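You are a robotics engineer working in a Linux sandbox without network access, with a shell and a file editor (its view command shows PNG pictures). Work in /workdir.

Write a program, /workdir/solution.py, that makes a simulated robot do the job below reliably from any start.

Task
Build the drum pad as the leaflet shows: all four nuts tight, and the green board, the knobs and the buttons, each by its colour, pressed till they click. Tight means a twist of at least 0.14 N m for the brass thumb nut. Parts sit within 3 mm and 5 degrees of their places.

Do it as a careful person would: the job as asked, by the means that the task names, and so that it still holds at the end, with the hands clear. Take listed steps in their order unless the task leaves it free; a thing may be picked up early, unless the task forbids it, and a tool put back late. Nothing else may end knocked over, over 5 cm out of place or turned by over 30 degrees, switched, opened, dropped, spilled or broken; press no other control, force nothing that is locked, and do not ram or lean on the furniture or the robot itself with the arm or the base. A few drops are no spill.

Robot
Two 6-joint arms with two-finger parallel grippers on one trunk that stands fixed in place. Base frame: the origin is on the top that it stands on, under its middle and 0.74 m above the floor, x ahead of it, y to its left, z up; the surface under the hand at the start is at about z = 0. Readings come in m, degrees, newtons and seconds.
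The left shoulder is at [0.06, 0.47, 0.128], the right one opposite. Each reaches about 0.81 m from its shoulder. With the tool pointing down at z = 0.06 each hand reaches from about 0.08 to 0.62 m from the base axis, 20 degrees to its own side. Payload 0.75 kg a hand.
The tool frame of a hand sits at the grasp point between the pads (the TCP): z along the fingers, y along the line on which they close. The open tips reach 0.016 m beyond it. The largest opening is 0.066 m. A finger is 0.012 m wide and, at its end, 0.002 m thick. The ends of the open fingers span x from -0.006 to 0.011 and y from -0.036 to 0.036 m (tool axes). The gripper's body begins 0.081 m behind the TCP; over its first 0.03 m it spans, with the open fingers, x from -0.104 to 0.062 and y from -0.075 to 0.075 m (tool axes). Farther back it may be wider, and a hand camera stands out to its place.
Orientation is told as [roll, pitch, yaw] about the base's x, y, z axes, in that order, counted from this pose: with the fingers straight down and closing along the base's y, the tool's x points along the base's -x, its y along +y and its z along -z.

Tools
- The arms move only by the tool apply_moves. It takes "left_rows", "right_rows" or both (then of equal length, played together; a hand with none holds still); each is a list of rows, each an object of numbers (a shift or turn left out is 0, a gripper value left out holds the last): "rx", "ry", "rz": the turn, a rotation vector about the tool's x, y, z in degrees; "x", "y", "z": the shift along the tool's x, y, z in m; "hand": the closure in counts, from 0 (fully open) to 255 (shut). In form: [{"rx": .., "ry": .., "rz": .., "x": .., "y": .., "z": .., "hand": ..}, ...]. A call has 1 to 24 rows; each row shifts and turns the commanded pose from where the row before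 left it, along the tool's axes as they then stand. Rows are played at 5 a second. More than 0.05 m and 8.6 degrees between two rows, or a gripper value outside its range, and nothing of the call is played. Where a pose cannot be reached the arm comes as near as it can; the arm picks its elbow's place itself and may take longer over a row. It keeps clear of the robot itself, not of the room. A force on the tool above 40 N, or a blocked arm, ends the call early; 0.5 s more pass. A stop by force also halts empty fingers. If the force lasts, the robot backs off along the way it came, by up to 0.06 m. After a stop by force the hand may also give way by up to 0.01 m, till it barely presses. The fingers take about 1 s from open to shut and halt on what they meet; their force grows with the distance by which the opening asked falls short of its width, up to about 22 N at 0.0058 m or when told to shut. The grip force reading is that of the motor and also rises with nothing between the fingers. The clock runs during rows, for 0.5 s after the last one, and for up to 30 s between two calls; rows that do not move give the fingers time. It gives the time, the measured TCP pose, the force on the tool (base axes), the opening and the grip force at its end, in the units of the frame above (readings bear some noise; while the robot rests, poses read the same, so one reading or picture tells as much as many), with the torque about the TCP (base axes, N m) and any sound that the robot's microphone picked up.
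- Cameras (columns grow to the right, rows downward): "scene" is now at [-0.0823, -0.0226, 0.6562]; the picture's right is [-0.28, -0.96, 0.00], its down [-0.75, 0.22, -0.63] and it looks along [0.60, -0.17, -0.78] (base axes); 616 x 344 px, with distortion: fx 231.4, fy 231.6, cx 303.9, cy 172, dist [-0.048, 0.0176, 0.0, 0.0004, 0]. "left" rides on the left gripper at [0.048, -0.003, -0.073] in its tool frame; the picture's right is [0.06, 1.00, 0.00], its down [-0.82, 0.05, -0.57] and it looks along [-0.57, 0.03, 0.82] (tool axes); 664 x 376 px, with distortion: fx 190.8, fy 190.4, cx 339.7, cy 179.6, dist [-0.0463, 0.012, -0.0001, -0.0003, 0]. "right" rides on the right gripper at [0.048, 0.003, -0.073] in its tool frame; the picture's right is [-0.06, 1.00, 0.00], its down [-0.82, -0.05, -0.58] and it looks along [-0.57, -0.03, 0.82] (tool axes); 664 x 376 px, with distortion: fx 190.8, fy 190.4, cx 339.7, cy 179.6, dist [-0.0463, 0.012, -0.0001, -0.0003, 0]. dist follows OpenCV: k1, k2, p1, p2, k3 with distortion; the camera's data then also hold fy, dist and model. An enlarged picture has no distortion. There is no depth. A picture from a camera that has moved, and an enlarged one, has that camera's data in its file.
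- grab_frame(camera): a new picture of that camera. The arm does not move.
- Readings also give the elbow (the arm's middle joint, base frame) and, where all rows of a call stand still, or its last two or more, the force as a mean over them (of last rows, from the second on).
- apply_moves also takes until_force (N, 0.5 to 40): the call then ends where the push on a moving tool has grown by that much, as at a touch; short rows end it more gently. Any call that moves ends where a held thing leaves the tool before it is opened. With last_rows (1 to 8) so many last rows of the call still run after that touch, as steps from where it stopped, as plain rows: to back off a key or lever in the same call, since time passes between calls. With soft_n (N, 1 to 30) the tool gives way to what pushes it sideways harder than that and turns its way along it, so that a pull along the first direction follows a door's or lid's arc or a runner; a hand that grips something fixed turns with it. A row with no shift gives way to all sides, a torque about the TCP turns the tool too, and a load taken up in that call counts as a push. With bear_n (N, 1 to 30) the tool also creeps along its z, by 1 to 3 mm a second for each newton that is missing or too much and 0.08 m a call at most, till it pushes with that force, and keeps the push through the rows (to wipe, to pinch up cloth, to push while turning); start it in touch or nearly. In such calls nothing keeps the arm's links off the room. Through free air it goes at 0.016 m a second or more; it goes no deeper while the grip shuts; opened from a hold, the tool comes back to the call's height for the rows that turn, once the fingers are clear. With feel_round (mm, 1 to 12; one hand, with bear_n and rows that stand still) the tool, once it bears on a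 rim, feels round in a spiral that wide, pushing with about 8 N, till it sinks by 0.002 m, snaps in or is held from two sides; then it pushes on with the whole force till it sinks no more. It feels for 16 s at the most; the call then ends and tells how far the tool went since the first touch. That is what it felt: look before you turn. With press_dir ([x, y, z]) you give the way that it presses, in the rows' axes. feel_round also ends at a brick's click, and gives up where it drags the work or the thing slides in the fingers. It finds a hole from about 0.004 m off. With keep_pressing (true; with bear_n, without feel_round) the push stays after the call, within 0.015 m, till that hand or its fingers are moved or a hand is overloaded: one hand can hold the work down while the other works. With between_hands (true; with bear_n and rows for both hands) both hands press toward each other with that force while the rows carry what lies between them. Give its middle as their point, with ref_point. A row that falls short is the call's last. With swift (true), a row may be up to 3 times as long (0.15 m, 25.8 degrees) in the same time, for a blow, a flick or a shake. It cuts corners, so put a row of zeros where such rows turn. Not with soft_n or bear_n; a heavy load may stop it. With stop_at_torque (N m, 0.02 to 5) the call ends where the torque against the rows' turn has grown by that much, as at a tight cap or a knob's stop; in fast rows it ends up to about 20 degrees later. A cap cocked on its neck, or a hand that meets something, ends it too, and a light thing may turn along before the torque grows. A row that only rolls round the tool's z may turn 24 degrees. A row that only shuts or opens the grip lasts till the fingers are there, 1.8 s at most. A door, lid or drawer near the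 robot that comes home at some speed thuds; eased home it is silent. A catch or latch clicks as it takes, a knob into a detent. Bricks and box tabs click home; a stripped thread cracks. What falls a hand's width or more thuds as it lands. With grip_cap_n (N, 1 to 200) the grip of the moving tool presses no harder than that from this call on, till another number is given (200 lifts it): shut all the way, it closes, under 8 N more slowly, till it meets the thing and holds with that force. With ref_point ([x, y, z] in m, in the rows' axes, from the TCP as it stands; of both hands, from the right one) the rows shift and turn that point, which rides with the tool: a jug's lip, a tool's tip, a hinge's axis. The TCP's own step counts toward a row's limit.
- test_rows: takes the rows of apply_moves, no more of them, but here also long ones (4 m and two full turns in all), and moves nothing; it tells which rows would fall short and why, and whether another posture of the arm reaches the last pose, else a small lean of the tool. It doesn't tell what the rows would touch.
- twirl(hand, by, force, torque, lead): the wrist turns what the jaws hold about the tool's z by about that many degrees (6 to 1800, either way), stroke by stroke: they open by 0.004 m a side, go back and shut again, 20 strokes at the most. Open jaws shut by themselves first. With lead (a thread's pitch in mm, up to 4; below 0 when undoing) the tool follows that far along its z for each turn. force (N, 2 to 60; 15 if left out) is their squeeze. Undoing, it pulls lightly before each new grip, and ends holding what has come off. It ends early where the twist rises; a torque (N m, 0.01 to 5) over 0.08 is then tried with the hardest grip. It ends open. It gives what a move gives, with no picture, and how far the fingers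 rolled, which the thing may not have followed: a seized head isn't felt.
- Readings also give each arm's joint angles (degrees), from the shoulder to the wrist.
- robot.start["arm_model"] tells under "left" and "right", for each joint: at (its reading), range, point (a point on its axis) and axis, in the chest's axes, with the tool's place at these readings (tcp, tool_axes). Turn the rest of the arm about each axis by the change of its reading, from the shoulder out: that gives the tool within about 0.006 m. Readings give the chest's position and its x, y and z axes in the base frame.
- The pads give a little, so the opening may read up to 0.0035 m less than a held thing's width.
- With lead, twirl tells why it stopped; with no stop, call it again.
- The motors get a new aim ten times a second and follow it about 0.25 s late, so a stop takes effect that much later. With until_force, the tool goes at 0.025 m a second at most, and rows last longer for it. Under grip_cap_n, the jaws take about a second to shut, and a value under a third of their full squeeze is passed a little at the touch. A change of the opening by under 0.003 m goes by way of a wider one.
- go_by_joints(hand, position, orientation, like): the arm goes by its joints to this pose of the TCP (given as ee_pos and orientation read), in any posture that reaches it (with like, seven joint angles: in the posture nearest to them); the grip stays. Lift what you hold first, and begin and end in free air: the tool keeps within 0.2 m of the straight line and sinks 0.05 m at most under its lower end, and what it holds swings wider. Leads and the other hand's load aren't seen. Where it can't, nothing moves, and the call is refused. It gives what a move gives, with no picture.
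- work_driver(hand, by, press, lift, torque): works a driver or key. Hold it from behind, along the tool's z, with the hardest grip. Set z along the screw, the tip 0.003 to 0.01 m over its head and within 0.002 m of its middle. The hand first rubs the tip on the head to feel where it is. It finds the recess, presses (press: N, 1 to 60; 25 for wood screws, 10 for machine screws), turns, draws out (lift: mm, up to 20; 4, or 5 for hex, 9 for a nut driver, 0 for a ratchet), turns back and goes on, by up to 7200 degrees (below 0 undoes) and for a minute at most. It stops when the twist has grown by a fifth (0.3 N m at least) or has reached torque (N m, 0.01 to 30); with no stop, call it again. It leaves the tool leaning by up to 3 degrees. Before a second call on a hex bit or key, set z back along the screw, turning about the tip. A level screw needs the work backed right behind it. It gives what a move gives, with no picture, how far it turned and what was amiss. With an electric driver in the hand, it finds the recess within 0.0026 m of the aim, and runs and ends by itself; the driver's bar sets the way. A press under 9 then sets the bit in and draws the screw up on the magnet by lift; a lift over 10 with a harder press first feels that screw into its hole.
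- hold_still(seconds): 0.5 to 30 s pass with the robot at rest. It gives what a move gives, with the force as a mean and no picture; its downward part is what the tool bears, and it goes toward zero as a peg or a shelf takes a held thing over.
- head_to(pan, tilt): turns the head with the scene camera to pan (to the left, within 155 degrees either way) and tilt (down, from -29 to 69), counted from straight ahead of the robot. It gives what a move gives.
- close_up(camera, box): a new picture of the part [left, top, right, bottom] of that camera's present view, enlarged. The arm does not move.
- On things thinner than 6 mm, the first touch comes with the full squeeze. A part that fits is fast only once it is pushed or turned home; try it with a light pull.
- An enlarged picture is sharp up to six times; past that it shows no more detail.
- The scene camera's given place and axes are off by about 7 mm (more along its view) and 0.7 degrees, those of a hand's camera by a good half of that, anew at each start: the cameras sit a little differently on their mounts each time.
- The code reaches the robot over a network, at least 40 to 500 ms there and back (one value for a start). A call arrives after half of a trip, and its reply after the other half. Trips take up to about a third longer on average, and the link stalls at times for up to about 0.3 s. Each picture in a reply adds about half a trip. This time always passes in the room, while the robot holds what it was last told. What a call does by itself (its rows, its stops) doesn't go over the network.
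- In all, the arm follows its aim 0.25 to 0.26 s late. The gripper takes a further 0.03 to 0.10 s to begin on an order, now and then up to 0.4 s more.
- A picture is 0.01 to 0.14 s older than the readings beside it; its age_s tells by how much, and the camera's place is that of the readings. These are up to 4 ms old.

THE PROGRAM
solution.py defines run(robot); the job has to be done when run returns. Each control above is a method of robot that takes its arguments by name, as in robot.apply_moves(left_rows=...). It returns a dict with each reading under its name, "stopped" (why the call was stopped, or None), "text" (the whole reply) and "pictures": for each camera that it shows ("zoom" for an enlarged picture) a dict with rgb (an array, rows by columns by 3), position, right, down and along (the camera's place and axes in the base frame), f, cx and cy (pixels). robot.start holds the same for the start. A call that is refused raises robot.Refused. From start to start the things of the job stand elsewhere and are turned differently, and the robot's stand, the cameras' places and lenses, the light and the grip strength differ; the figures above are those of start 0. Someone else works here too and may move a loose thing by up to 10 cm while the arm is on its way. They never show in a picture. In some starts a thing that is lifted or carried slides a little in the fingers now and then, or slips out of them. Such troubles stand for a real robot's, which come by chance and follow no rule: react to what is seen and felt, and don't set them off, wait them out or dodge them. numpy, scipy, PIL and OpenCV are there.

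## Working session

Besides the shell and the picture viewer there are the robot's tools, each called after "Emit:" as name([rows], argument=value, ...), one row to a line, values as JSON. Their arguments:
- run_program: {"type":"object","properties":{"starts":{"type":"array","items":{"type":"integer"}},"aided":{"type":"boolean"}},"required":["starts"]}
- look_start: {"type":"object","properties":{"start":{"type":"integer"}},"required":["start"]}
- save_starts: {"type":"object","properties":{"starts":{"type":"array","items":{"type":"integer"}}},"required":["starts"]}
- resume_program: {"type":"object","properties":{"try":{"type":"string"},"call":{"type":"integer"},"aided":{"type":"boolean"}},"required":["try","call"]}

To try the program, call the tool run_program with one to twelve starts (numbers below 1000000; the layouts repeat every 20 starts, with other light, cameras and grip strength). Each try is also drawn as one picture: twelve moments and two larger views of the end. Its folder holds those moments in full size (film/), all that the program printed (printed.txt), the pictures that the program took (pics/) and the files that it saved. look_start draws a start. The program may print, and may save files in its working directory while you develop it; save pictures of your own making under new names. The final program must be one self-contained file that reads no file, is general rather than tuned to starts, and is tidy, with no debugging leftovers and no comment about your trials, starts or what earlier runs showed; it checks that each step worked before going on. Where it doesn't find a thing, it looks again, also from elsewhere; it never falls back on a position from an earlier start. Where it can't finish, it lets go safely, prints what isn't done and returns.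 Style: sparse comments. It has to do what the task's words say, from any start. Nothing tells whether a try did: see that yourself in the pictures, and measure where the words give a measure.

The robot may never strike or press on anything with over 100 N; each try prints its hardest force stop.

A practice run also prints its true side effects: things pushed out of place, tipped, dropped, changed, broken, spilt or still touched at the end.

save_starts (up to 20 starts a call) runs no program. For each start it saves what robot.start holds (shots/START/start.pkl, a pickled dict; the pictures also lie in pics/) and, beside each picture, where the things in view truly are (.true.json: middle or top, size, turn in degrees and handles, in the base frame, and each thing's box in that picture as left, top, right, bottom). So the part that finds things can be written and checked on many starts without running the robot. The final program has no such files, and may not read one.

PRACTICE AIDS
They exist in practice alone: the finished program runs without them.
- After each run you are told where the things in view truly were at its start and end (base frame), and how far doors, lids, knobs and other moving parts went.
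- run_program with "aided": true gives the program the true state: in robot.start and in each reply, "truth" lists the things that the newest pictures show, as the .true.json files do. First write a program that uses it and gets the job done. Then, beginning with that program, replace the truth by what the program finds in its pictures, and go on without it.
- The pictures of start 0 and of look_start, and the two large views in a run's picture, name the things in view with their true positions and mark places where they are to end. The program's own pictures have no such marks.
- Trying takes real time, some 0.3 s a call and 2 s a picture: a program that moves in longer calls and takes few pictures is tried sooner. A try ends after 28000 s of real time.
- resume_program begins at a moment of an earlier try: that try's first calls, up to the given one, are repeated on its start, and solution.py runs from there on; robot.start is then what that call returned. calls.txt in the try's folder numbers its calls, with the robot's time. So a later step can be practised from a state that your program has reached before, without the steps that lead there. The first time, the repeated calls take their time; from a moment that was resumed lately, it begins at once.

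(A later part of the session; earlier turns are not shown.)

Emit:
run_program(starts=[172,173,174,175,176,177,178,179,180,181,183,184], aided=true)

```text
start 172: the program ran to its end; ended at 346 s after 198 calls; force stops 6, the hardest at 48 N; side effects: none; picture: runs/031_start172/film.png
truly, at the start (base frame, m): block battery middle [0.411, -0.189, 0.017], turned -77.0 degrees; small loudspeaker middle [0.405, -0.088, 0.017], turned -91.0 degrees; top plate middle [0.34, 0.282, 0.029], turned -90.0 degrees; encoder board middle [0.475, -0.18, 0.038], turned -90.0 degrees; brass thumb nut middle [0.139, 0.127, 0.007], turned 55.0 degrees; brass thumb nut middle [0.141, -0.018, 0.007], turned 27.0 degrees; brass thumb nut middle [0.195, 0.005, 0.016], turned 5.0 degrees; brass thumb nut middle [0.227, -0.06, 0.016], turned 56.0 degrees; yellow arcade button middle [0.114, -0.21, 0.014], turned -119.0 degrees; green arcade button middle [0.281, -0.095, 0.023], turned -17.0 degrees; yellow arcade button middle [0.252, -0.23, 0.023], turned -66.0 degrees; red arcade button middle [0.279, -0.183, 0.023], turned -90.0 degrees; blue arcade button middle [0.229, -0.333, 0.014], turned 125.0 degrees; red arcade button middle [0.182, -0.085, 0.023], turned -89.0 degrees; encoder knob middle [0.343, -0.125, 0.018], turned -90.0 degrees; encoder knob middle [0.324, -0.186, 0.018], turned -173.0 degrees
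truly, at the end (base frame, m): block battery middle [0.411, -0.189, 0.017], turned -77.0 degrees; small loudspeaker middle [0.399, -0.115, 0.017], turned -129.0 degrees; top plate middle [0.34, 0.282, 0.029], turned -90.0 degrees; encoder board middle [0.376, 0.05, 0.049], turned -90.0 degrees; brass thumb nut middle [0.139, 0.127, 0.007], turned 55.0 degrees; brass thumb nut middle [0.141, -0.018, 0.007], turned 27.0 degrees; brass thumb nut middle [0.195, 0.005, 0.016], turned 5.0 degrees; brass thumb nut middle [0.227, -0.06, 0.016], turned 56.0 degrees; yellow arcade button middle [0.114, -0.21, 0.014], turned -119.0 degrees; green arcade button middle [0.281, -0.095, 0.023], turned -17.0 degrees; yellow arcade button middle [0.252, -0.23, 0.023], turned -66.0 degrees; red arcade button middle [0.279, -0.183, 0.023], turned -90.0 degrees; blue arcade button middle [0.229, -0.333, 0.014], turned 125.0 degrees; red arcade button middle [0.182, -0.085, 0.023], turned -89.0 degrees; encoder knob middle [0.343, -0.125, 0.018], turned -89.0 degrees; encoder knob middle [0.324, -0.186, 0.018], turned -173.0 degrees
loudspeaker: the speaker slipped out
loudspeaker: the right arm met something
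loudspeaker: the right arm met something
loudspeaker: the right arm met something
loudspeaker: the right arm met something
loudspeaker: the right arm met something
loudspeaker: the right arm met something
Not done: loudspeaker, battery, top plate, back left nut, front left nut, front right nut, back right nut, left yellow button, middle green button, right yellow button, left red button, middle blue button, right red button, left knob, right knob
sim 345 real 525 cpu 78 calls 198

start 173: the program ran to its end; ended at 1293 s after 819 calls; force stops 27, the hardest at 56 N; side effects: none; picture: runs/031_start173/film.png
truly, at the start (base frame, m): block battery middle [0.502, -0.286, 0.017], turned -151.0 degrees; small loudspeaker middle [0.397, -0.124, 0.017], turned 5.0 degrees; top plate middle [0.34, 0.282, 0.029], turned -90.0 degrees; encoder board middle [0.475, -0.18, 0.038], turned -90.0 degrees; brass thumb nut middle [0.093, 0.097, 0.007], turned 136.0 degrees; brass thumb nut middle [0.18, 0.082, 0.016], turned -108.0 degrees; brass thumb nut middle [0.175, -0.011, 0.016], turned -87.0 degrees; brass thumb nut middle [0.212, -0.034, 0.016], turned -90.0 degrees; yellow arcade button middle [0.123, -0.16, 0.014], turned -10.0 degrees; green arcade button middle [0.279, -0.115, 0.023], turned -90.0 degrees; yellow arcade button middle [0.256, -0.334, 0.014], turned 41.0 degrees; red arcade button middle [0.275, -0.159, 0.023], turned 2.0 degrees; blue arcade button middle [0.184, -0.287, 0.023], turned 142.0 degrees; red arcade button middle [0.083, -0.043, 0.014], turned 26.0 degrees; encoder knob middle [0.333, -0.092, 0.018], turned 58.0 degrees; encoder knob middle [0.304, -0.222, 0.018], turned -49.0 degrees
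truly, at the end (base frame, m): block battery middle [0.311, 0.012, 0.029], turned -90.0 degrees; small loudspeaker middle [0.311, 0.089, 0.029], turned 29.0 degrees; top plate middle [0.205, 0.288, 0.021], turned -83.0 degrees; encoder board middle [0.377, 0.05, 0.049], turned -90.0 degrees; brass thumb nut middle [0.093, 0.097, 0.007], turned 136.0 degrees; brass thumb nut middle [0.181, 0.082, 0.016], turned -108.0 degrees; brass thumb nut middle [0.176, -0.011, 0.016], turned -87.0 degrees; brass thumb nut middle [0.213, -0.034, 0.016], turned -90.0 degrees; yellow arcade button middle [0.123, -0.16, 0.014], turned -10.0 degrees; green arcade button middle [0.28, -0.115, 0.023], turned -90.0 degrees; yellow arcade button middle [0.256, -0.334, 0.014], turned 41.0 degrees; red arcade button middle [0.276, -0.159, 0.023], turned 2.0 degrees; blue arcade button middle [0.184, -0.287, 0.023], turned 142.0 degrees; red arcade button middle [0.083, -0.043, 0.014], turned 26.0 degrees; encoder knob middle [0.334, -0.092, 0.018], turned 58.0 degrees; encoder knob middle [0.304, -0.222, 0.018], turned -49.0 degrees
green board: the board slipped out
loudspeaker: the speaker slipped out
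battery: the battery can't be reached
top plate: the plate slipped out
top plate: the plate couldn't be taken the right way up
top plate: the left arm met something
top plate: the left arm met something
top plate: the left arm met something
top plate: the plate couldn't be taken the right way up
top plate: the plate couldn't be taken the right way up
Not done: top plate, back left nut, front left nut, front right nut, back right nut, left yellow button, middle green button, right yellow button, left red button, middle blue button, right red button, left knob, right knob
sim 1292 real 1694 cpu 207 calls 819

start 174: the program ran to its end; ended at 452 s after 346 calls; force stops 0; side effects: none; picture: runs/031_start174/film.png
truly, at the start (base frame, m): block battery middle [0.364, -0.132, 0.017], turned -172.0 degrees; small loudspeaker middle [0.347, -0.26, 0.017], turned -85.0 degrees; top plate middle [0.34, 0.282, 0.029], turned -90.0 degrees; encoder board middle [0.491, -0.134, 0.038], turned 86.0 degrees; brass thumb nut middle [0.146, 0.179, 0.007], turned -96.0 degrees; brass thumb nut middle [0.211, 0.032, 0.016], turned -70.0 degrees; brass thumb nut middle [0.138, -0.08, 0.007], turned -4.0 degrees; brass thumb nut middle [0.174, -0.031, 0.016], turned 79.0 degrees; yellow arcade button middle [0.21, -0.23, 0.023], turned 110.0 degrees; green arcade button middle [0.289, -0.096, 0.023], turned -26.0 degrees; yellow arcade button middle [0.272, -0.265, 0.023], turned 171.0 degrees; red arcade button middle [0.267, -0.169, 0.023], turned -101.0 degrees; blue arcade button middle [0.111, -0.225, 0.014], turned 177.0 degrees; red arcade button middle [0.229, -0.083, 0.023], turned 169.0 degrees; encoder knob middle [0.37, -0.08, 0.018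], turned -33.0 degrees; encoder knob middle [0.313, -0.169, 0.018], turned 106.0 degrees
truly, at the end (base frame, m): block battery middle [0.31, 0.012, 0.029], turned -91.0 degrees; small loudspeaker middle [0.31, 0.09, 0.029], turned -27.0 degrees; top plate middle [0.341, 0.049, 0.063], turned -90.0 degrees; encoder board middle [0.376, 0.05, 0.049], turned 90.0 degrees; brass thumb nut middle [0.146, 0.179, 0.007], turned -96.0 degrees; brass thumb nut middle [0.211, 0.032, 0.016], turned -70.0 degrees; brass thumb nut middle [0.138, -0.08, 0.007], turned -4.0 degrees; brass thumb nut middle [0.174, -0.031, 0.016], turned 79.0 degrees; yellow arcade button middle [0.21, -0.23, 0.023], turned 110.0 degrees; green arcade button middle [0.289, -0.096, 0.023], turned -26.0 degrees; yellow arcade button middle [0.272, -0.265, 0.023], turned 171.0 degrees; red arcade button middle [0.267, -0.169, 0.023], turned -101.0 degrees; blue arcade button middle [0.111, -0.225, 0.014], turned 177.0 degrees; red arcade button middle [0.229, -0.083, 0.023], turned 169.0 degrees; encoder knob middle [0.37, -0.08, 0.018], turned -33.0 degrees; encoder knob middle [0.313, -0.169, 0.018], turned 106.0 degrees
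loudspeaker: the speaker slipped out
battery: the battery sits badly in the fingers
battery: the battery slipped out
battery: the battery slipped out
top plate: the plate slipped out
top plate: the top plate doesn't go in
Stopped: until
Not done: back left nut, front left nut, front right nut, back right nut, left yellow button, middle green button, right yellow button, left red button, middle blue button, right red button, left knob, right knob
sim 452 real 692 cpu 84 calls 346

start 175: the program ran to its end; ended at 348 s after 225 calls; force stops 0; side effects: none; picture: runs/031_start175/film.png
truly, at the start (base frame, m): block battery middle [0.43, -0.24, 0.017], turned -91.0 degrees; small loudspeaker middle [0.153, -0.21, 0.013], turned -74.0 degrees; top plate middle [0.34, 0.282, 0.029], turned -90.0 degrees; encoder board middle [0.475, -0.18, 0.038], turned -90.0 degrees; brass thumb nut middle [0.224, 0.166, 0.016], turned -180.0 degrees; brass thumb nut middle [0.147, 0.015, 0.007], turned -28.0 degrees; brass thumb nut middle [0.199, -0.021, 0.016], turned 120.0 degrees; brass thumb nut middle [0.074, 0.068, 0.007], turned 14.0 degrees; yellow arcade button middle [0.215, -0.183, 0.023], turned -90.0 degrees; green arcade button middle [0.243, -0.127, 0.023], turned 54.0 degrees; yellow arcade button middle [0.298, -0.278, 0.023], turned 171.0 degrees; red arcade button middle [0.263, -0.209, 0.023], turned 39.0 degrees; blue arcade button middle [0.203, -0.271, 0.023], turned 174.0 degrees; red arcade button middle [0.101, -0.12, 0.014], turned 174.0 degrees; encoder knob middle [0.315, -0.084, 0.018], turned 89.0 degrees; encoder knob middle [0.329, -0.173, 0.018], turned -40.0 degrees
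truly, at the end (base frame, m): block battery middle [0.31, 0.012, 0.029], turned -90.0 degrees; small loudspeaker middle [0.31, 0.09, 0.029], turned -45.0 degrees; top plate middle [0.341, 0.049, 0.063], turned -90.0 degrees; encoder board middle [0.376, 0.05, 0.049], turned -90.0 degrees; brass thumb nut middle [0.224, 0.166, 0.016], turned -180.0 degrees; brass thumb nut middle [0.147, 0.015, 0.007], turned -28.0 degrees; brass thumb nut middle [0.199, -0.021, 0.016], turned 120.0 degrees; brass thumb nut middle [0.074, 0.068, 0.007], turned 14.0 degrees; yellow arcade button middle [0.215, -0.183, 0.023], turned -90.0 degrees; green arcade button middle [0.243, -0.127, 0.023], turned 54.0 degrees; yellow arcade button middle [0.298, -0.278, 0.023], turned 171.0 degrees; red arcade button middle [0.263, -0.209, 0.023], turned 39.0 degrees; blue arcade button middle [0.255, -0.264, 0.023], turned 165.0 degrees; red arcade button middle [0.101, -0.12, 0.014], turned 174.0 degrees; encoder knob middle [0.315, -0.084, 0.018], turned 89.0 degrees; encoder knob middle [0.329, -0.173, 0.018], turned -40.0 degrees
green board: the board slipped out
loudspeaker: the speaker slipped out
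battery: the battery slipped out
Stopped: until
Not done: back left nut, front left nut, front right nut, back right nut, left yellow button, middle green button, right yellow button, left red button, middle blue button, right red button, left knob, right knob
sim 347 real 530 cpu 64 calls 225

start 176: the program ran to its end; ended at 423 s after 249 calls; force stops 0; side effects: none; picture: runs/031_start176/film.png
truly, at the start (base frame, m): block battery middle [0.265, -0.304, 0.017], turned 27.0 degrees; small loudspeaker middle [0.519, -0.027, 0.017], turned 52.0 degrees; top plate middle [0.39, 0.232, 0.029], turned -90.0 degrees; encoder board middle [0.515, -0.286, 0.037], turned -88.0 degrees; brass thumb nut middle [0.231, 0.07, 0.016], turned -57.0 degrees; brass thumb nut middle [0.179, 0.11, 0.007], turned 168.0 degrees; brass thumb nut middle [0.207, -0.021, 0.011], turned -89.0 degrees; brass thumb nut middle [0.208, -0.141, 0.011], turned -87.0 degrees; yellow arcade button middle [0.13, -0.226, 0.014], turned 101.0 degrees; green arcade button middle [0.335, -0.186, 0.023], turned 24.0 degrees; yellow arcade button middle [0.329, -0.301, 0.023], turned -90.0 degrees; red arcade button middle [0.293, -0.254, 0.023], turned -90.0 degrees; blue arcade button middle [0.282, -0.393, 0.014], turned -51.0 degrees; red arcade button middle [0.182, -0.21, 0.014], turned -172.0 degrees; encoder knob middle [0.393, -0.175, 0.018], turned -90.0 degrees; encoder knob middle [0.403, -0.211, 0.018], turned 114.0 degrees
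truly, at the end (base frame, m): block battery middle [0.36, -0.038, 0.029], turned 90.0 degrees; small loudspeaker middle [0.36, 0.041, 0.029], turned 53.0 degrees; top plate middle [0.39, 0.0, 0.063], turned -89.0 degrees; encoder board middle [0.426, 0.0, 0.049], turned -90.0 degrees; brass thumb nut middle [0.231, 0.07, 0.016], turned -57.0 degrees; brass thumb nut middle [0.179, 0.11, 0.007], turned 168.0 degrees; brass thumb nut middle [0.207, -0.021, 0.011], turned -89.0 degrees; brass thumb nut middle [0.208, -0.141, 0.011], turned -87.0 degrees; yellow arcade button middle [0.13, -0.226, 0.014], turned 101.0 degrees; green arcade button middle [0.335, -0.186, 0.023], turned 24.0 degrees; yellow arcade button middle [0.329, -0.301, 0.023], turned -90.0 degrees; red arcade button middle [0.293, -0.254, 0.023], turned -90.0 degrees; blue arcade button middle [0.282, -0.393, 0.014], turned -51.0 degrees; red arcade button middle [0.182, -0.21, 0.014], turned -172.0 degrees; encoder knob middle [0.393, -0.175, 0.018], turned -90.0 degrees; encoder knob middle [0.403, -0.211, 0.018], turned 114.0 degrees
green board: the board slipped out
top plate: the plate slipped out
Stopped: until
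Not done: back left nut, front left nut, front right nut, back right nut, left yellow button, middle green button, right yellow button, left red button, middle blue button, right red button, left knob, right knob
sim 423 real 584 cpu 49 calls 249

start 177: the program ran to its end; ended at 393 s after 238 calls; force stops 0; side effects: none; picture: runs/031_start177/film.png
truly, at the start (base frame, m): block battery middle [0.374, -0.282, 0.017], turned 179.0 degrees; small loudspeaker middle [0.545, -0.348, 0.014], turned 43.0 degrees; top plate middle [0.39, 0.232, 0.029], turned -90.0 degrees; encoder board middle [0.525, -0.23, 0.038], turned -90.0 degrees; brass thumb nut middle [0.229, 0.103, 0.016], turned 41.0 degrees; brass thumb nut middle [0.143, 0.086, 0.007], turned -161.0 degrees; brass thumb nut middle [0.191, -0.041, 0.007], turned 166.0 degrees; brass thumb nut middle [0.105, -0.021, 0.007], turned 146.0 degrees; yellow arcade button middle [0.189, -0.207, 0.014], turned 79.0 degrees; green arcade button middle [0.326, -0.187, 0.023], turned -15.0 degrees; yellow arcade button middle [0.334, -0.356, 0.014], turned -180.0 degrees; red arcade button middle [0.329, -0.233, 0.023], turned -90.0 degrees; blue arcade button middle [0.108, -0.278, 0.014], turned -5.0 degrees; red arcade button middle [0.166, -0.151, 0.014], turned -164.0 degrees; encoder knob middle [0.388, -0.136, 0.018], turned -99.0 degrees; encoder knob middle [0.393, -0.245, 0.018], turned -90.0 degrees
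truly, at the end (base frame, m): block battery middle [0.358, -0.039, 0.029], turned -90.0 degrees; small loudspeaker middle [0.359, 0.04, 0.029], turned -153.0 degrees; top plate middle [0.389, -0.002, 0.063], turned -91.0 degrees; encoder board middle [0.425, -0.001, 0.049], turned -90.0 degrees; brass thumb nut middle [0.229, 0.103, 0.016], turned 41.0 degrees; brass thumb nut middle [0.143, 0.086, 0.007], turned -161.0 degrees; brass thumb nut middle [0.191, -0.041, 0.007], turned 166.0 degrees; brass thumb nut middle [0.105, -0.021, 0.007], turned 146.0 degrees; yellow arcade button middle [0.189, -0.207, 0.014], turned 79.0 degrees; green arcade button middle [0.326, -0.187, 0.023], turned -15.0 degrees; yellow arcade button middle [0.334, -0.356, 0.014], turned -180.0 degrees; red arcade button middle [0.329, -0.233, 0.023], turned -90.0 degrees; blue arcade button middle [0.108, -0.278, 0.014], turned -5.0 degrees; red arcade button middle [0.166, -0.151, 0.014], turned -164.0 degrees; encoder knob middle [0.388, -0.136, 0.018], turned -99.0 degrees; encoder knob middle [0.393, -0.245, 0.018], turned -90.0 degrees
green board: the board slipped out
top plate: the plate slipped out
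Stopped: until
Not done: back left nut, front left nut, front right nut, back right nut, left yellow button, middle green button, right yellow button, left red button, middle blue button, right red button, left knob, right knob
sim 392 real 560 cpu 53 calls 238

start 178: the program ran to its end; ended at 302 s after 198 calls; force stops 0; side effects: none; picture: runs/031_start178/film.png
truly, at the start (base frame, m): block battery middle [0.47, -0.102, 0.017], turned 87.0 degrees; small loudspeaker middle [0.466, -0.001, 0.017], turned -24.0 degrees; top plate middle [0.34, 0.232, 0.029], turned -90.0 degrees; encoder board middle [0.475, -0.23, 0.038], turned -90.0 degrees; brass thumb nut middle [0.099, 0.089, 0.007], turned -127.0 degrees; brass thumb nut middle [0.144, 0.073, 0.007], turned -156.0 degrees; brass thumb nut middle [0.148, -0.019, 0.007], turned -175.0 degrees; brass thumb nut middle [0.177, -0.082, 0.016], turned 139.0 degrees; yellow arcade button middle [0.118, -0.223, 0.014], turned 98.0 degrees; green arcade button middle [0.25, -0.163, 0.023], turned -105.0 degrees; yellow arcade button middle [0.279, -0.301, 0.023], turned -90.0 degrees; red arcade button middle [0.304, -0.254, 0.023], turned -126.0 degrees; blue arcade button middle [0.122, -0.285, 0.014], turned 153.0 degrees; red arcade button middle [0.118, -0.133, 0.014], turned 9.0 degrees; encoder knob middle [0.344, -0.134, 0.018], turned 21.0 degrees; encoder knob middle [0.351, -0.232, 0.018], turned 13.0 degrees
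truly, at the end (base frame, m): block battery middle [0.31, -0.038, 0.029], turned 90.0 degrees; small loudspeaker middle [0.31, 0.04, 0.029], turned 36.0 degrees; top plate middle [0.34, 0.0, 0.063], turned -89.0 degrees; encoder board middle [0.376, 0.0, 0.049], turned -90.0 degrees; brass thumb nut middle [0.099, 0.089, 0.007], turned -127.0 degrees; brass thumb nut middle [0.144, 0.073, 0.007], turned -156.0 degrees; brass thumb nut middle [0.148, -0.019, 0.007], turned -175.0 degrees; brass thumb nut middle [0.177, -0.082, 0.016], turned 139.0 degrees; yellow arcade button middle [0.118, -0.223, 0.014], turned 98.0 degrees; green arcade button middle [0.25, -0.163, 0.023], turned -105.0 degrees; yellow arcade button middle [0.279, -0.301, 0.023], turned -90.0 degrees; red arcade button middle [0.304, -0.254, 0.023], turned -126.0 degrees; blue arcade button middle [0.122, -0.285, 0.014], turned 153.0 degrees; red arcade button middle [0.118, -0.133, 0.014], turned 9.0 degrees; encoder knob middle [0.344, -0.134, 0.018], turned 21.0 degrees; encoder knob middle [0.351, -0.232, 0.018], turned 13.0 degrees
green board: the board slipped out
loudspeaker: the speaker slipped out
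top plate: the plate slipped out
Stopped: until
Not done: back left nut, front left nut, front right nut, back right nut, left yellow button, middle green button, right yellow button, left red button, middle blue button, right red button, left knob, right knob
sim 302 real 478 cpu 50 calls 198

start 179: the program ran to its end; ended at 332 s after 231 calls; force stops 0; side effects: none; picture: runs/031_start179/film.png
truly, at the start (base frame, m): block battery middle [0.525, -0.338, 0.017], turned 137.0 degrees; small loudspeaker middle [0.63, -0.272, 0.008], turned -46.0 degrees; top plate middle [0.39, 0.232, 0.029], turned -90.0 degrees; encoder board middle [0.525, -0.23, 0.038], turned -90.0 degrees; brass thumb nut middle [0.202, 0.133, 0.007], turned 85.0 degrees; brass thumb nut middle [0.212, 0.02, 0.01], turned -94.0 degrees; brass thumb nut middle [0.149, -0.001, 0.007], turned -53.0 degrees; brass thumb nut middle [0.208, -0.029, 0.007], turned -179.0 degrees; yellow arcade button middle [0.147, -0.234, 0.014], turned -88.0 degrees; green arcade button middle [0.352, -0.163, 0.023], turned 95.0 degrees; yellow arcade button middle [0.281, -0.318, 0.023], turned -59.0 degrees; red arcade button middle [0.329, -0.233, 0.023], turned -90.0 degrees; blue arcade button middle [0.248, -0.4, 0.014], turned 128.0 degrees; red arcade button middle [0.23, -0.199, 0.023], turned 175.0 degrees; encoder knob middle [0.411, -0.198, 0.018], turned -57.0 degrees; encoder knob middle [0.417, -0.272, 0.018], turned 88.0 degrees
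truly, at the end (base frame, m): block battery middle [0.36, -0.038, 0.029], turned -90.0 degrees; small loudspeaker middle [0.36, 0.04, 0.029], turned 33.0 degrees; top plate middle [0.39, -0.001, 0.063], turned -90.0 degrees; encoder board middle [0.426, 0.0, 0.049], turned -90.0 degrees; brass thumb nut middle [0.202, 0.133, 0.007], turned 85.0 degrees; brass thumb nut middle [0.212, 0.02, 0.01], turned -94.0 degrees; brass thumb nut middle [0.149, -0.001, 0.007], turned -53.0 degrees; brass thumb nut middle [0.208, -0.029, 0.007], turned -179.0 degrees; yellow arcade button middle [0.147, -0.234, 0.014], turned -88.0 degrees; green arcade button middle [0.352, -0.163, 0.023], turned 95.0 degrees; yellow arcade button middle [0.281, -0.318, 0.023], turned -59.0 degrees; red arcade button middle [0.329, -0.233, 0.023], turned -90.0 degrees; blue arcade button middle [0.248, -0.4, 0.014], turned 128.0 degrees; red arcade button middle [0.23, -0.199, 0.023], turned 175.0 degrees; encoder knob middle [0.411, -0.198, 0.018], turned -57.0 degrees; encoder knob middle [0.417, -0.272, 0.018], turned 88.0 degrees
loudspeaker: the speaker slipped out
battery: the battery slipped out
top plate: the plate slipped out
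Stopped: until
Not done: back left nut, front left nut, front right nut, back right nut, left yellow button, middle green button, right yellow button, left red button, middle blue button, right red button, left knob, right knob
sim 332 real 504 cpu 56 calls 231

start 180: the program ran to its end; ended at 205 s after 139 calls; force stops 0; side effects: none; picture: runs/031_start180/film.png
truly, at the start (base frame, m): block battery middle [0.54, -0.119, 0.017], turned 85.0 degrees; small loudspeaker middle [0.43, -0.215, 0.017], turned 41.0 degrees; top plate middle [0.39, 0.182, 0.029], turned -90.0 degrees; encoder board middle [0.525, -0.28, 0.038], turned -90.0 degrees; brass thumb nut middle [0.226, 0.07, 0.016], turned -115.0 degrees; brass thumb nut middle [0.213, -0.046, 0.01], turned 124.0 degrees; brass thumb nut middle [0.206, -0.098, 0.007], turned 29.0 degrees; brass thumb nut middle [0.26, -0.151, 0.016], turned -90.0 degrees; yellow arcade button middle [0.28, -0.264, 0.023], turned 2.0 degrees; green arcade button middle [0.329, -0.236, 0.023], turned 130.0 degrees; yellow arcade button middle [0.335, -0.385, 0.023], turned -18.0 degrees; red arcade button middle [0.329, -0.283, 0.023], turned -90.0 degrees; blue arcade button middle [0.261, -0.34, 0.023], turned -135.0 degrees; red arcade button middle [0.143, -0.109, 0.014], turned 98.0 degrees; encoder knob middle [0.375, -0.189, 0.018], turned 14.0 degrees; encoder knob middle [0.392, -0.318, 0.018], turned -20.0 degrees
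truly, at the end (base frame, m): block battery middle [0.36, -0.088, 0.029], turned 90.0 degrees; small loudspeaker middle [0.36, -0.01, 0.029], turned 57.0 degrees; top plate middle [0.39, -0.05, 0.063], turned -89.0 degrees; encoder board middle [0.426, -0.05, 0.049], turned -90.0 degrees; brass thumb nut middle [0.226, 0.07, 0.016], turned -115.0 degrees; brass thumb nut middle [0.213, -0.046, 0.01], turned 124.0 degrees; brass thumb nut middle [0.206, -0.098, 0.007], turned 29.0 degrees; brass thumb nut middle [0.26, -0.151, 0.016], turned -90.0 degrees; yellow arcade button middle [0.28, -0.264, 0.023], turned 2.0 degrees; green arcade button middle [0.329, -0.236, 0.023], turned 130.0 degrees; yellow arcade button middle [0.335, -0.385, 0.023], turned -18.0 degrees; red arcade button middle [0.329, -0.283, 0.023], turned -90.0 degrees; blue arcade button middle [0.261, -0.34, 0.023], turned -135.0 degrees; red arcade button middle [0.143, -0.109, 0.014], turned 98.0 degrees; encoder knob middle [0.375, -0.189, 0.018], turned 14.0 degrees; encoder knob middle [0.392, -0.318, 0.018], turned -20.0 degrees
loudspeaker: the speaker slipped out
Stopped: until
Not done: back left nut, front left nut, front right nut, back right nut, left yellow button, middle green button, right yellow button, left red button, middle blue button, right red button, left knob, right knob
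sim 204 real 331 cpu 31 calls 139

start 181: the program ran to its end; ended at 308 s after 209 calls; force stops 0; side effects: none; picture: runs/031_start181/film.png
truly, at the start (base frame, m): block battery middle [0.34, -0.256, 0.017], turned 164.0 degrees; small loudspeaker middle [0.48, -0.089, 0.017], turned 20.0 degrees; top plate middle [0.34, 0.282, 0.029], turned -90.0 degrees; encoder board middle [0.511, -0.22, 0.034], turned -31.0 degrees; brass thumb nut middle [0.221, 0.118, 0.016], turned -63.0 degrees; brass thumb nut middle [0.124, 0.045, 0.007], turned -102.0 degrees; brass thumb nut middle [0.212, 0.022, 0.016], turned -90.0 degrees; brass thumb nut middle [0.143, -0.03, 0.007], turned -25.0 degrees; yellow arcade button middle [0.21, -0.15, 0.023], turned 57.0 degrees; green arcade button middle [0.3, -0.134, 0.023], turned -99.0 degrees; yellow arcade button middle [0.279, -0.251, 0.023], turned -90.0 degrees; red arcade button middle [0.279, -0.183, 0.023], turned -90.0 degrees; blue arcade button middle [0.233, -0.272, 0.023], turned 162.0 degrees; red arcade button middle [0.089, -0.128, 0.014], turned -156.0 degrees; encoder knob middle [0.371, -0.098, 0.018], turned -122.0 degrees; encoder knob middle [0.326, -0.199, 0.018], turned 101.0 degrees
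truly, at the end (base frame, m): block battery middle [0.311, 0.012, 0.029], turned -90.0 degrees; small loudspeaker middle [0.311, 0.09, 0.029], turned 63.0 degrees; top plate middle [0.341, 0.049, 0.063], turned -90.0 degrees; encoder board middle [0.376, 0.05, 0.049], turned -90.0 degrees; brass thumb nut middle [0.221, 0.118, 0.016], turned -63.0 degrees; brass thumb nut middle [0.124, 0.045, 0.007], turned -102.0 degrees; brass thumb nut middle [0.212, 0.022, 0.016], turned -90.0 degrees; brass thumb nut middle [0.143, -0.03, 0.007], turned -25.0 degrees; yellow arcade button middle [0.21, -0.15, 0.023], turned 57.0 degrees; green arcade button middle [0.3, -0.134, 0.023], turned -99.0 degrees; yellow arcade button middle [0.279, -0.251, 0.023], turned -90.0 degrees; red arcade button middle [0.279, -0.183, 0.023], turned -90.0 degrees; blue arcade button middle [0.233, -0.272, 0.023], turned 162.0 degrees; red arcade button middle [0.089, -0.128, 0.014], turned -156.0 degrees; encoder knob middle [0.371, -0.098, 0.018], turned -122.0 degrees; encoder knob middle [0.326, -0.199, 0.018], turned 101.0 degrees
loudspeaker: the loudspeaker isn't in its place
battery: the battery slipped out
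top plate: the plate slipped out
Stopped: until
Not done: back left nut, front left nut, front right nut, back right nut, left yellow button, middle green button, right yellow button, left red button, middle blue button, right red button, left knob, right knob
sim 307 real 507 cpu 59 calls 209

start 183: the program ran to its end; ended at 239 s after 173 calls; force stops 0; side effects: none; picture: runs/031_start183/film.png
truly, at the start (base frame, m): block battery middle [0.1, -0.176, 0.008], turned 74.0 degrees; small loudspeaker middle [0.405, -0.318, 0.017], turned -106.0 degrees; top plate middle [0.39, 0.232, 0.029], turned -90.0 degrees; encoder board middle [0.507, -0.217, 0.038], turned 87.0 degrees; brass thumb nut middle [0.169, 0.05, 0.007], turned -84.0 degrees; brass thumb nut middle [0.262, 0.028, 0.016], turned -90.0 degrees; brass thumb nut middle [0.162, 0.007, 0.007], turned -129.0 degrees; brass thumb nut middle [0.188, -0.088, 0.007], turned 63.0 degrees; yellow arcade button middle [0.259, -0.217, 0.023], turned -82.0 degrees; green arcade button middle [0.315, -0.173, 0.023], turned -95.0 degrees; yellow arcade button middle [0.329, -0.301, 0.023], turned -90.0 degrees; red arcade button middle [0.329, -0.233, 0.023], turned -90.0 degrees; blue arcade button middle [0.268, -0.283, 0.023], turned -177.0 degrees; red arcade button middle [0.245, -0.155, 0.023], turned 38.0 degrees; encoder knob middle [0.43, -0.147, 0.018], turned 140.0 degrees; encoder knob middle [0.432, -0.209, 0.018], turned 140.0 degrees
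truly, at the end (base frame, m): block battery middle [0.361, -0.038, 0.029], turned 90.0 degrees; small loudspeaker middle [0.36, 0.04, 0.029], turned -86.0 degrees; top plate middle [0.39, -0.001, 0.063], turned -90.0 degrees; encoder board middle [0.426, 0.0, 0.049], turned 90.0 degrees; brass thumb nut middle [0.169, 0.05, 0.007], turned -84.0 degrees; brass thumb nut middle [0.262, 0.028, 0.016], turned -90.0 degrees; brass thumb nut middle [0.162, 0.007, 0.007], turned -129.0 degrees; brass thumb nut middle [0.188, -0.088, 0.007], turned 63.0 degrees; yellow arcade button middle [0.259, -0.217, 0.023], turned -82.0 degrees; green arcade button middle [0.315, -0.173, 0.023], turned -95.0 degrees; yellow arcade button middle [0.329, -0.301, 0.023], turned -90.0 degrees; red arcade button middle [0.329, -0.233, 0.023], turned -90.0 degrees; blue arcade button middle [0.268, -0.283, 0.023], turned -177.0 degrees; red arcade button middle [0.245, -0.155, 0.023], turned 38.0 degrees; encoder knob middle [0.43, -0.147, 0.018], turned 140.0 degrees; encoder knob middle [0.432, -0.209, 0.018], turned 140.0 degrees
loudspeaker: the speaker slipped out
Stopped: until
Not done: back left nut, front left nut, front right nut, back right nut, left yellow button, middle green button, right yellow button, left red button, middle blue button, right red button, left knob, right knob
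sim 239 real 391 cpu 34 calls 173

start 184: the program ran to its end; ended at 425 s after 264 calls; force stops 0; side effects: none; picture: runs/031_start184/film.png
truly, at the start (base frame, m): block battery middle [0.37, -0.238, 0.017], turned 6.0 degrees; small loudspeaker middle [0.164, -0.096, 0.017], turned 28.0 degrees; top plate middle [0.29, 0.182, 0.029], turned -90.0 degrees; encoder board middle [0.425, -0.28, 0.038], turned -90.0 degrees; brass thumb nut middle [0.173, 0.051, 0.016], turned 102.0 degrees; brass thumb nut middle [0.131, -0.016, 0.016], turned -19.0 degrees; brass thumb nut middle [0.069, -0.058, 0.007], turned 42.0 degrees; brass thumb nut middle [0.091, -0.164, 0.007], turned -108.0 degrees; yellow arcade button middle [0.181, -0.264, 0.023], turned 30.0 degrees; green arcade button middle [0.211, -0.191, 0.023], turned -10.0 degrees; yellow arcade button middle [0.229, -0.351, 0.023], turned -90.0 degrees; red arcade button middle [0.229, -0.283, 0.023], turned -90.0 degrees; blue arcade button middle [0.028, -0.312, 0.014], turned 125.0 degrees; red arcade button middle [0.082, -0.25, 0.014], turned -93.0 degrees; encoder knob middle [0.318, -0.207, 0.018], turned -38.0 degrees; encoder knob middle [0.293, -0.295, 0.018], turned -90.0 degrees
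truly, at the end (base frame, m): block battery middle [0.335, -0.119, 0.042], turned 31.0 degrees; small loudspeaker middle [0.26, -0.009, 0.029], turned 27.0 degrees; top plate middle [0.29, 0.182, 0.029], turned -90.0 degrees; encoder board middle [0.326, -0.05, 0.049], turned -90.0 degrees; brass thumb nut middle [0.173, 0.051, 0.016], turned 102.0 degrees; brass thumb nut middle [0.131, -0.016, 0.016], turned -19.0 degrees; brass thumb nut middle [0.069, -0.058, 0.007], turned 42.0 degrees; brass thumb nut middle [0.091, -0.164, 0.007], turned -108.0 degrees; yellow arcade button middle [0.181, -0.264, 0.023], turned 30.0 degrees; green arcade button middle [0.211, -0.191, 0.023], turned -10.0 degrees; yellow arcade button middle [0.229, -0.351, 0.023], turned -90.0 degrees; red arcade button middle [0.229, -0.283, 0.023], turned -90.0 degrees; blue arcade button middle [0.028, -0.312, 0.014], turned 125.0 degrees; red arcade button middle [0.082, -0.25, 0.014], turned -93.0 degrees; encoder knob middle [0.318, -0.207, 0.018], turned -38.0 degrees; encoder knob middle [0.293, -0.295, 0.018], turned -90.0 degrees
green board: the board slipped out
battery: the battery slipped out
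battery: the battery can't be reached
battery: the battery can't be reached
battery: the battery can't be reached
battery: no battery was found
battery: the battery can't be reached
battery: the battery can't be reached
Not done: battery, top plate, back left nut, front left nut, front right nut, back right nut, left yellow button, middle green button, right yellow button, left red button, middle blue button, right red button, left knob, right knob
sim 425 real 640 cpu 89 calls 264
```

```bash
cd /workdir; n=$(grep -n "DROP speaker" runs/031_start172/say.txt | cut -d: -f1); sed -n "$n,\$p" runs/031_start172/say.txt | grep -v "  at \|stops so far: [0-9]*, the hardest at [0-9]* N$\|STOPPED" | head -36 | cut -c1-200; echo; n=$(grep -n "DROP plate" runs/031_start173/say.txt | cut -d: -f1); sed -n "$n,\$p" runs/031_start173/say.txt | grep -v "  at \|stops so far: [0-9]*, the hardest at [0-9]* N$\|STOPPED\|note$\| look " | head -50 | cut -c1-200
```

```text
88 143 DROP speaker [11.6 -177.4 201.8]
89 144    > apply_moves heard: thud
90 145 TROUBLE the speaker slipped out
90 145 ===== loudspeaker 1
94 152 case 0.91 [0.0 -0.0 0.0 0.0 -0.0 -0.0] 0.97 [-0.5 -0.2 0.0 0.0 -0.0 -0.1]
100 152 note speaker 0.55 [  44. -186.   12.] 175,
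102 163 look right 1.60 0.94 66.14 [-0.0 -0.6 -0.5 -0.0 -0.0 -0.1] True
103 163 note
103 163 examine speaker 0.59 [39.8 -184.9 17.2] 179.98 ERR[-0.2 0.1 0.2] tilt 179/180 foot 9 True
103 163 grip speaker 48.81 ('right', 0, -180, np.float64(0.0), np.float64(47.5), 0.012) [45.3 41.4 74.4 0.3 66.7 10.7]
105 171 look right 1.65 0.95 43.17 [0.3 -0.1 0.2 0.0 0.0 0.1] True
106 171 note
106 171 examine speaker 0.61 [40.2 -184.4 17.3] 179.99 ERR[0.2 0.6 0.3] tilt 179/180 foot 9 True
106 171 grip speaker 48.05 ('right', 0, -180, np.float64(0.0), np.float64(47.5), 0.012) [45.3 41.5 74.3 0.3 66.8 8.8]
108 180   creep [-0.3 1.0 -14.2] miss [1.8 0.5 14.2]
109 182    > apply_moves stops so far: 1, the hardest at 40 N | stopped in row 3 (right hand): the force on the tool passed its limit at 40 N (the readings are from after the stop); the commanded pose
109 182 TROUBLE the right arm met something
109 182 ===== loudspeaker 2
114 190 case 0.91 [0.0 0.0 0.0 0.0 -0.0 0.0] 0.97 [-0.6 -0.2 0.0 0.0 -0.0 -0.1]
120 190 note
122 204 look right 1.60 0.95 69.28 [-0.1 -0.4 -0.2 -0.1 0.0 -0.1] True
123 204 note
123 204 examine speaker 0.59 [42.8 -181.6 17.2] 179.99 ERR[-0.2 0.4 0.2] tilt 179/180 foot 9 True
123 204 grip speaker 48.69 ('right', 0, -170, np.float64(0.0), np.float64(47.5), 0.012) [46.1 36.1 83.9 -1.9 52.7 11.2]
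125 214   creep [-0.2 -1.0 -13.7] miss [1.7 2.2 13.9]
126 215    > apply_moves stops so far: 2, the hardest at 42 N | stopped in row 4 (right hand): the force on the tool passed its limit at 42 N (the readings are from after the stop); the commanded pose
126 215 TROUBLE the right arm met something
126 215 ===== loudspeaker 3
131 223 case 0.91 [0.1 0.1 0.0 0.0 -0.0 0.0] 0.97 [-0.5 -0.1 0.0 0.0 -0.0 -0.0]
137 223 note
139 234 look right 1.58 0.94 65.13 [-0.0 -0.3 0.1 -0.1 0.1 -0.0] True
140 234 note
140 234 examine speaker 0.59 [46.0 -178.4 17.3] 179.99 ERR[-0.0 -0.4 0.3] tilt 179/180 foot 9 True
140 234 grip speaker 48.63 ('right', 0, -165, np.float64(0.0), np.float64(47.4), 0.012) [46.6 34.3 87.7 -3.7 45.9 13.2]
142 244   creep [-2.1 -1.6 -14.1] miss [3.6 3.0 13.9]
143 246    > apply_moves stops so far: 3, the hardest at 48 N | stopped in row 5 (right hand): the force on the tool passed its limit at 48 N (the readings are from after the stop); the commanded pose

214 333 DROP plate [-135.7 239.9 52.0]
216 336 TROUBLE the plate slipped out
216 336 ===== top plate 1
220 343 case 0.87 [0.1 -0.0 0.0 0.0 -0.0 0.0] 0.97 [-0.5 -0.2 0.0 0.0 -0.0 -0.1]
226 343 grip plate 10.38 ('left', 0, 0, np.float64(4.71238898038469), np.float64(8.0), 0.012) [-49.9 0.6 130.6 5.2 43.5 22.1]
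229 357 examine plate 0.86 [-136.5 239.9 20.7] 7.26 ERR[-0.5 -0.1 -0.3] tilt 7/7 foot 2 True
229 357 grip plate 8.46 ('left', 0, 0, np.float64(4.71238898038469), np.float64(8.0), 0.012) [-50.7 -0.1 130.9 5.9 43.4 20.8]
231 363   creep [0.8 0.6 -1.9] miss [-0.2 -0.0 0.1]
232 365 closed 21.20 [0.1 -0.1 0.1 0.2 0.3 -0.2]
234 367 hold 0.85 0.85 [0.6 -0.0 0.2 -0.1 -0.2 -0.1] [3.7 -0.0 12.3] 21.20 ERR[-0.2 0.7 -0.5] tilt 7/7 foot 41
234 367 way in inf False
234 367 way down 20.32 0.00 0.43 [-104.7 240.7 33.0] [-45.5 4.3 127.5 -2.2 46.6 32.0]
238 374   creep [0.0 0.0 -6.0] miss [0.2 -0.4 4.8]
239 375    > apply_moves stops so far: 3, the hardest at 51 N | stopped in row 1 (left hand): the force on the tool passed its limit at 42 N (the readings are from after the stop); the commanded pose 
240 377 grip plate 8.32 ('left', 0, 0, np.float64(4.71238898038469), np.float64(8.0), 0.012) [-45.5 3.6 127.4 -2.5 47.6 32.4]
244 380 examine plate 0.85 [-136.0 239.4 20.8] 7.19 ERR[-1.0 0.4 -0.2] tilt 7/7 foot 2 True
244 380 grip plate 8.78 ('left', 0, 0, np.float64(4.71238898038469), np.float64(8.0), 0.012) [-50.7 0.1 130.7 5.8 43.5 21.6]
246 387   creep [1.2 -0.0 -1.6] miss [0.5 -0.1 -0.0]
247 388 closed 21.20 [1.0 0.0 0.4 0.6 0.3 -0.1]
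249 390 hold 0.85 0.85 [-0.0 0.0 0.0 -0.2 -0.2 -0.1] [3.0 -0.0 12.4] 21.20 ERR[-0.4 0.5 -1.1] tilt 7/7 foot 42
249 390 way in inf False
249 390 way down 20.34 0.00 0.77 [-104.9 241.4 33.7] [-45.4 4.1 127.7 -2.1 46.8 32.0]
253 397   creep [0.0 0.0 -5.2] miss [0.2 -0.3 4.2]
255 400 grip plate 8.34 ('left', 0, 0, np.float64(4.71238898038469), np.float64(8.0), 0.012) [-45.3 2.9 128.1 -2.7 46.8 32.5]
258 402 examine plate 0.84 [-135.5 239.7 20.8] 7.26 ERR[-0.5 0.7 -0.2] tilt 7/7 foot 2 True
258 402 grip plate 8.75 ('left', 0, 0, np.float64(4.71238898038469), np.float64(8.0), 0.012) [-50.6 0.1 130.8 5.9 43.4 21.5]
260 409   creep [0.8 0.3 -2.1] miss [0.0 -0.0 0.2]
261 410 closed 21.20 [0.6 0.8 0.1 0.1 -0.1 0.1]
263 412 hold 0.85 0.85 [0.1 -0.1 0.2 0.3 -0.2 -0.0] [2.5 -0.0 12.4] 21.20 ERR[-0.3 0.1 -0.7] tilt 6/7 foot 42
263 412 way in inf False
263 412 way down 20.35 0.00 0.43 [-104.9 241.8 32.8] [-45.4 4.1 127.8 -2.1 46.5 32.0]
267 419   creep [0.0 0.0 -5.7] miss [0.4 -0.5 4.6]
268 420    > apply_moves stops so far: 4, the hardest at 51 N | stopped in row 1 (left hand): the force on the tool passed its limit at 48 N (the readings are from after the stop); the commanded pose 
269 422 grip plate 8.31 ('left', 0, 0, np.float64(4.71238898038469), np.float64(8.0), 0.012) [-45.1 3.4 127.7 -3.1 47.3 33.1]
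273 425 examine plate 0.85 [-137.5 240.2 20.6] 7.27 ERR[-0.5 0.2 -0.4] tilt 7/7 foot 2 True
273 425 grip plate 8.84 ('left', 0, 0, np.float64(4.71238898038469), np.float64(8.0), 0.012) [-50.9 -0.2 131.1 6.0 43.4 21.0]
275 432   creep [0.5 0.2 -1.8] miss [-0.2 0.1 -0.2]
276 433 closed 21.20 [0.4 0.9 -0.6 0.2 0.2 0.2]
278 435 hold 0.84 0.84 [0.1 -0.0 0.1 0.1 -0.3 0.1] [2.2 -0.0 11.6] 21.20 ERR[-0.7 0.6 -0.6] tilt 7/7 foot 41
278 435 way in inf False
278 435 way down 20.36 0.00 0.60 [-105.0 242.1 32.4] [-45.3 4.2 127.9 -2.1 46.4 32.0]
282 442   creep [0.0 0.0 -5.9] miss [0.3 -0.1 5.0]
284 445 grip plate 8.34 ('left', 0, 0, np.float64(4.71238898038469), np.float64(8.0), 0.012) [-45.4 3.1 127.8 -2.6 47.3 32.9]
287 448 examine plate 0.85 [-136.3 239.5 20.8] 7.19 ERR[-0.3 0.5 -0.2] tilt 7/7 foot 2 True
287 448 grip plate 8.76 ('left', 0, 0, np.float64(4.71238898038469), np.float64(8.0), 0.012) [-50.7 0.1 130.8 5.8 43.4 21.6]
289 454   creep [1.0 0.5 -2.0] miss [-0.4 -0.3 0.3]
290 455 closed 21.20 [-0.1 0.2 0.3 -0.1 -0.1 0.1]
292 457 hold 0.85 0.85 [0.2 -0.1 0.1 0.2 -0.2 0.1] [3.1 -0.0 12.4] 21.20 ERR[0.0 0.1 -1.1] tilt 6/7 foot 42
292 457 way in inf False
292 457 way down 20.33 0.00 0.28 [-104.8 241.2 32.6] [-45.5 4.3 127.7 -2.1 46.5 31.9]
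```

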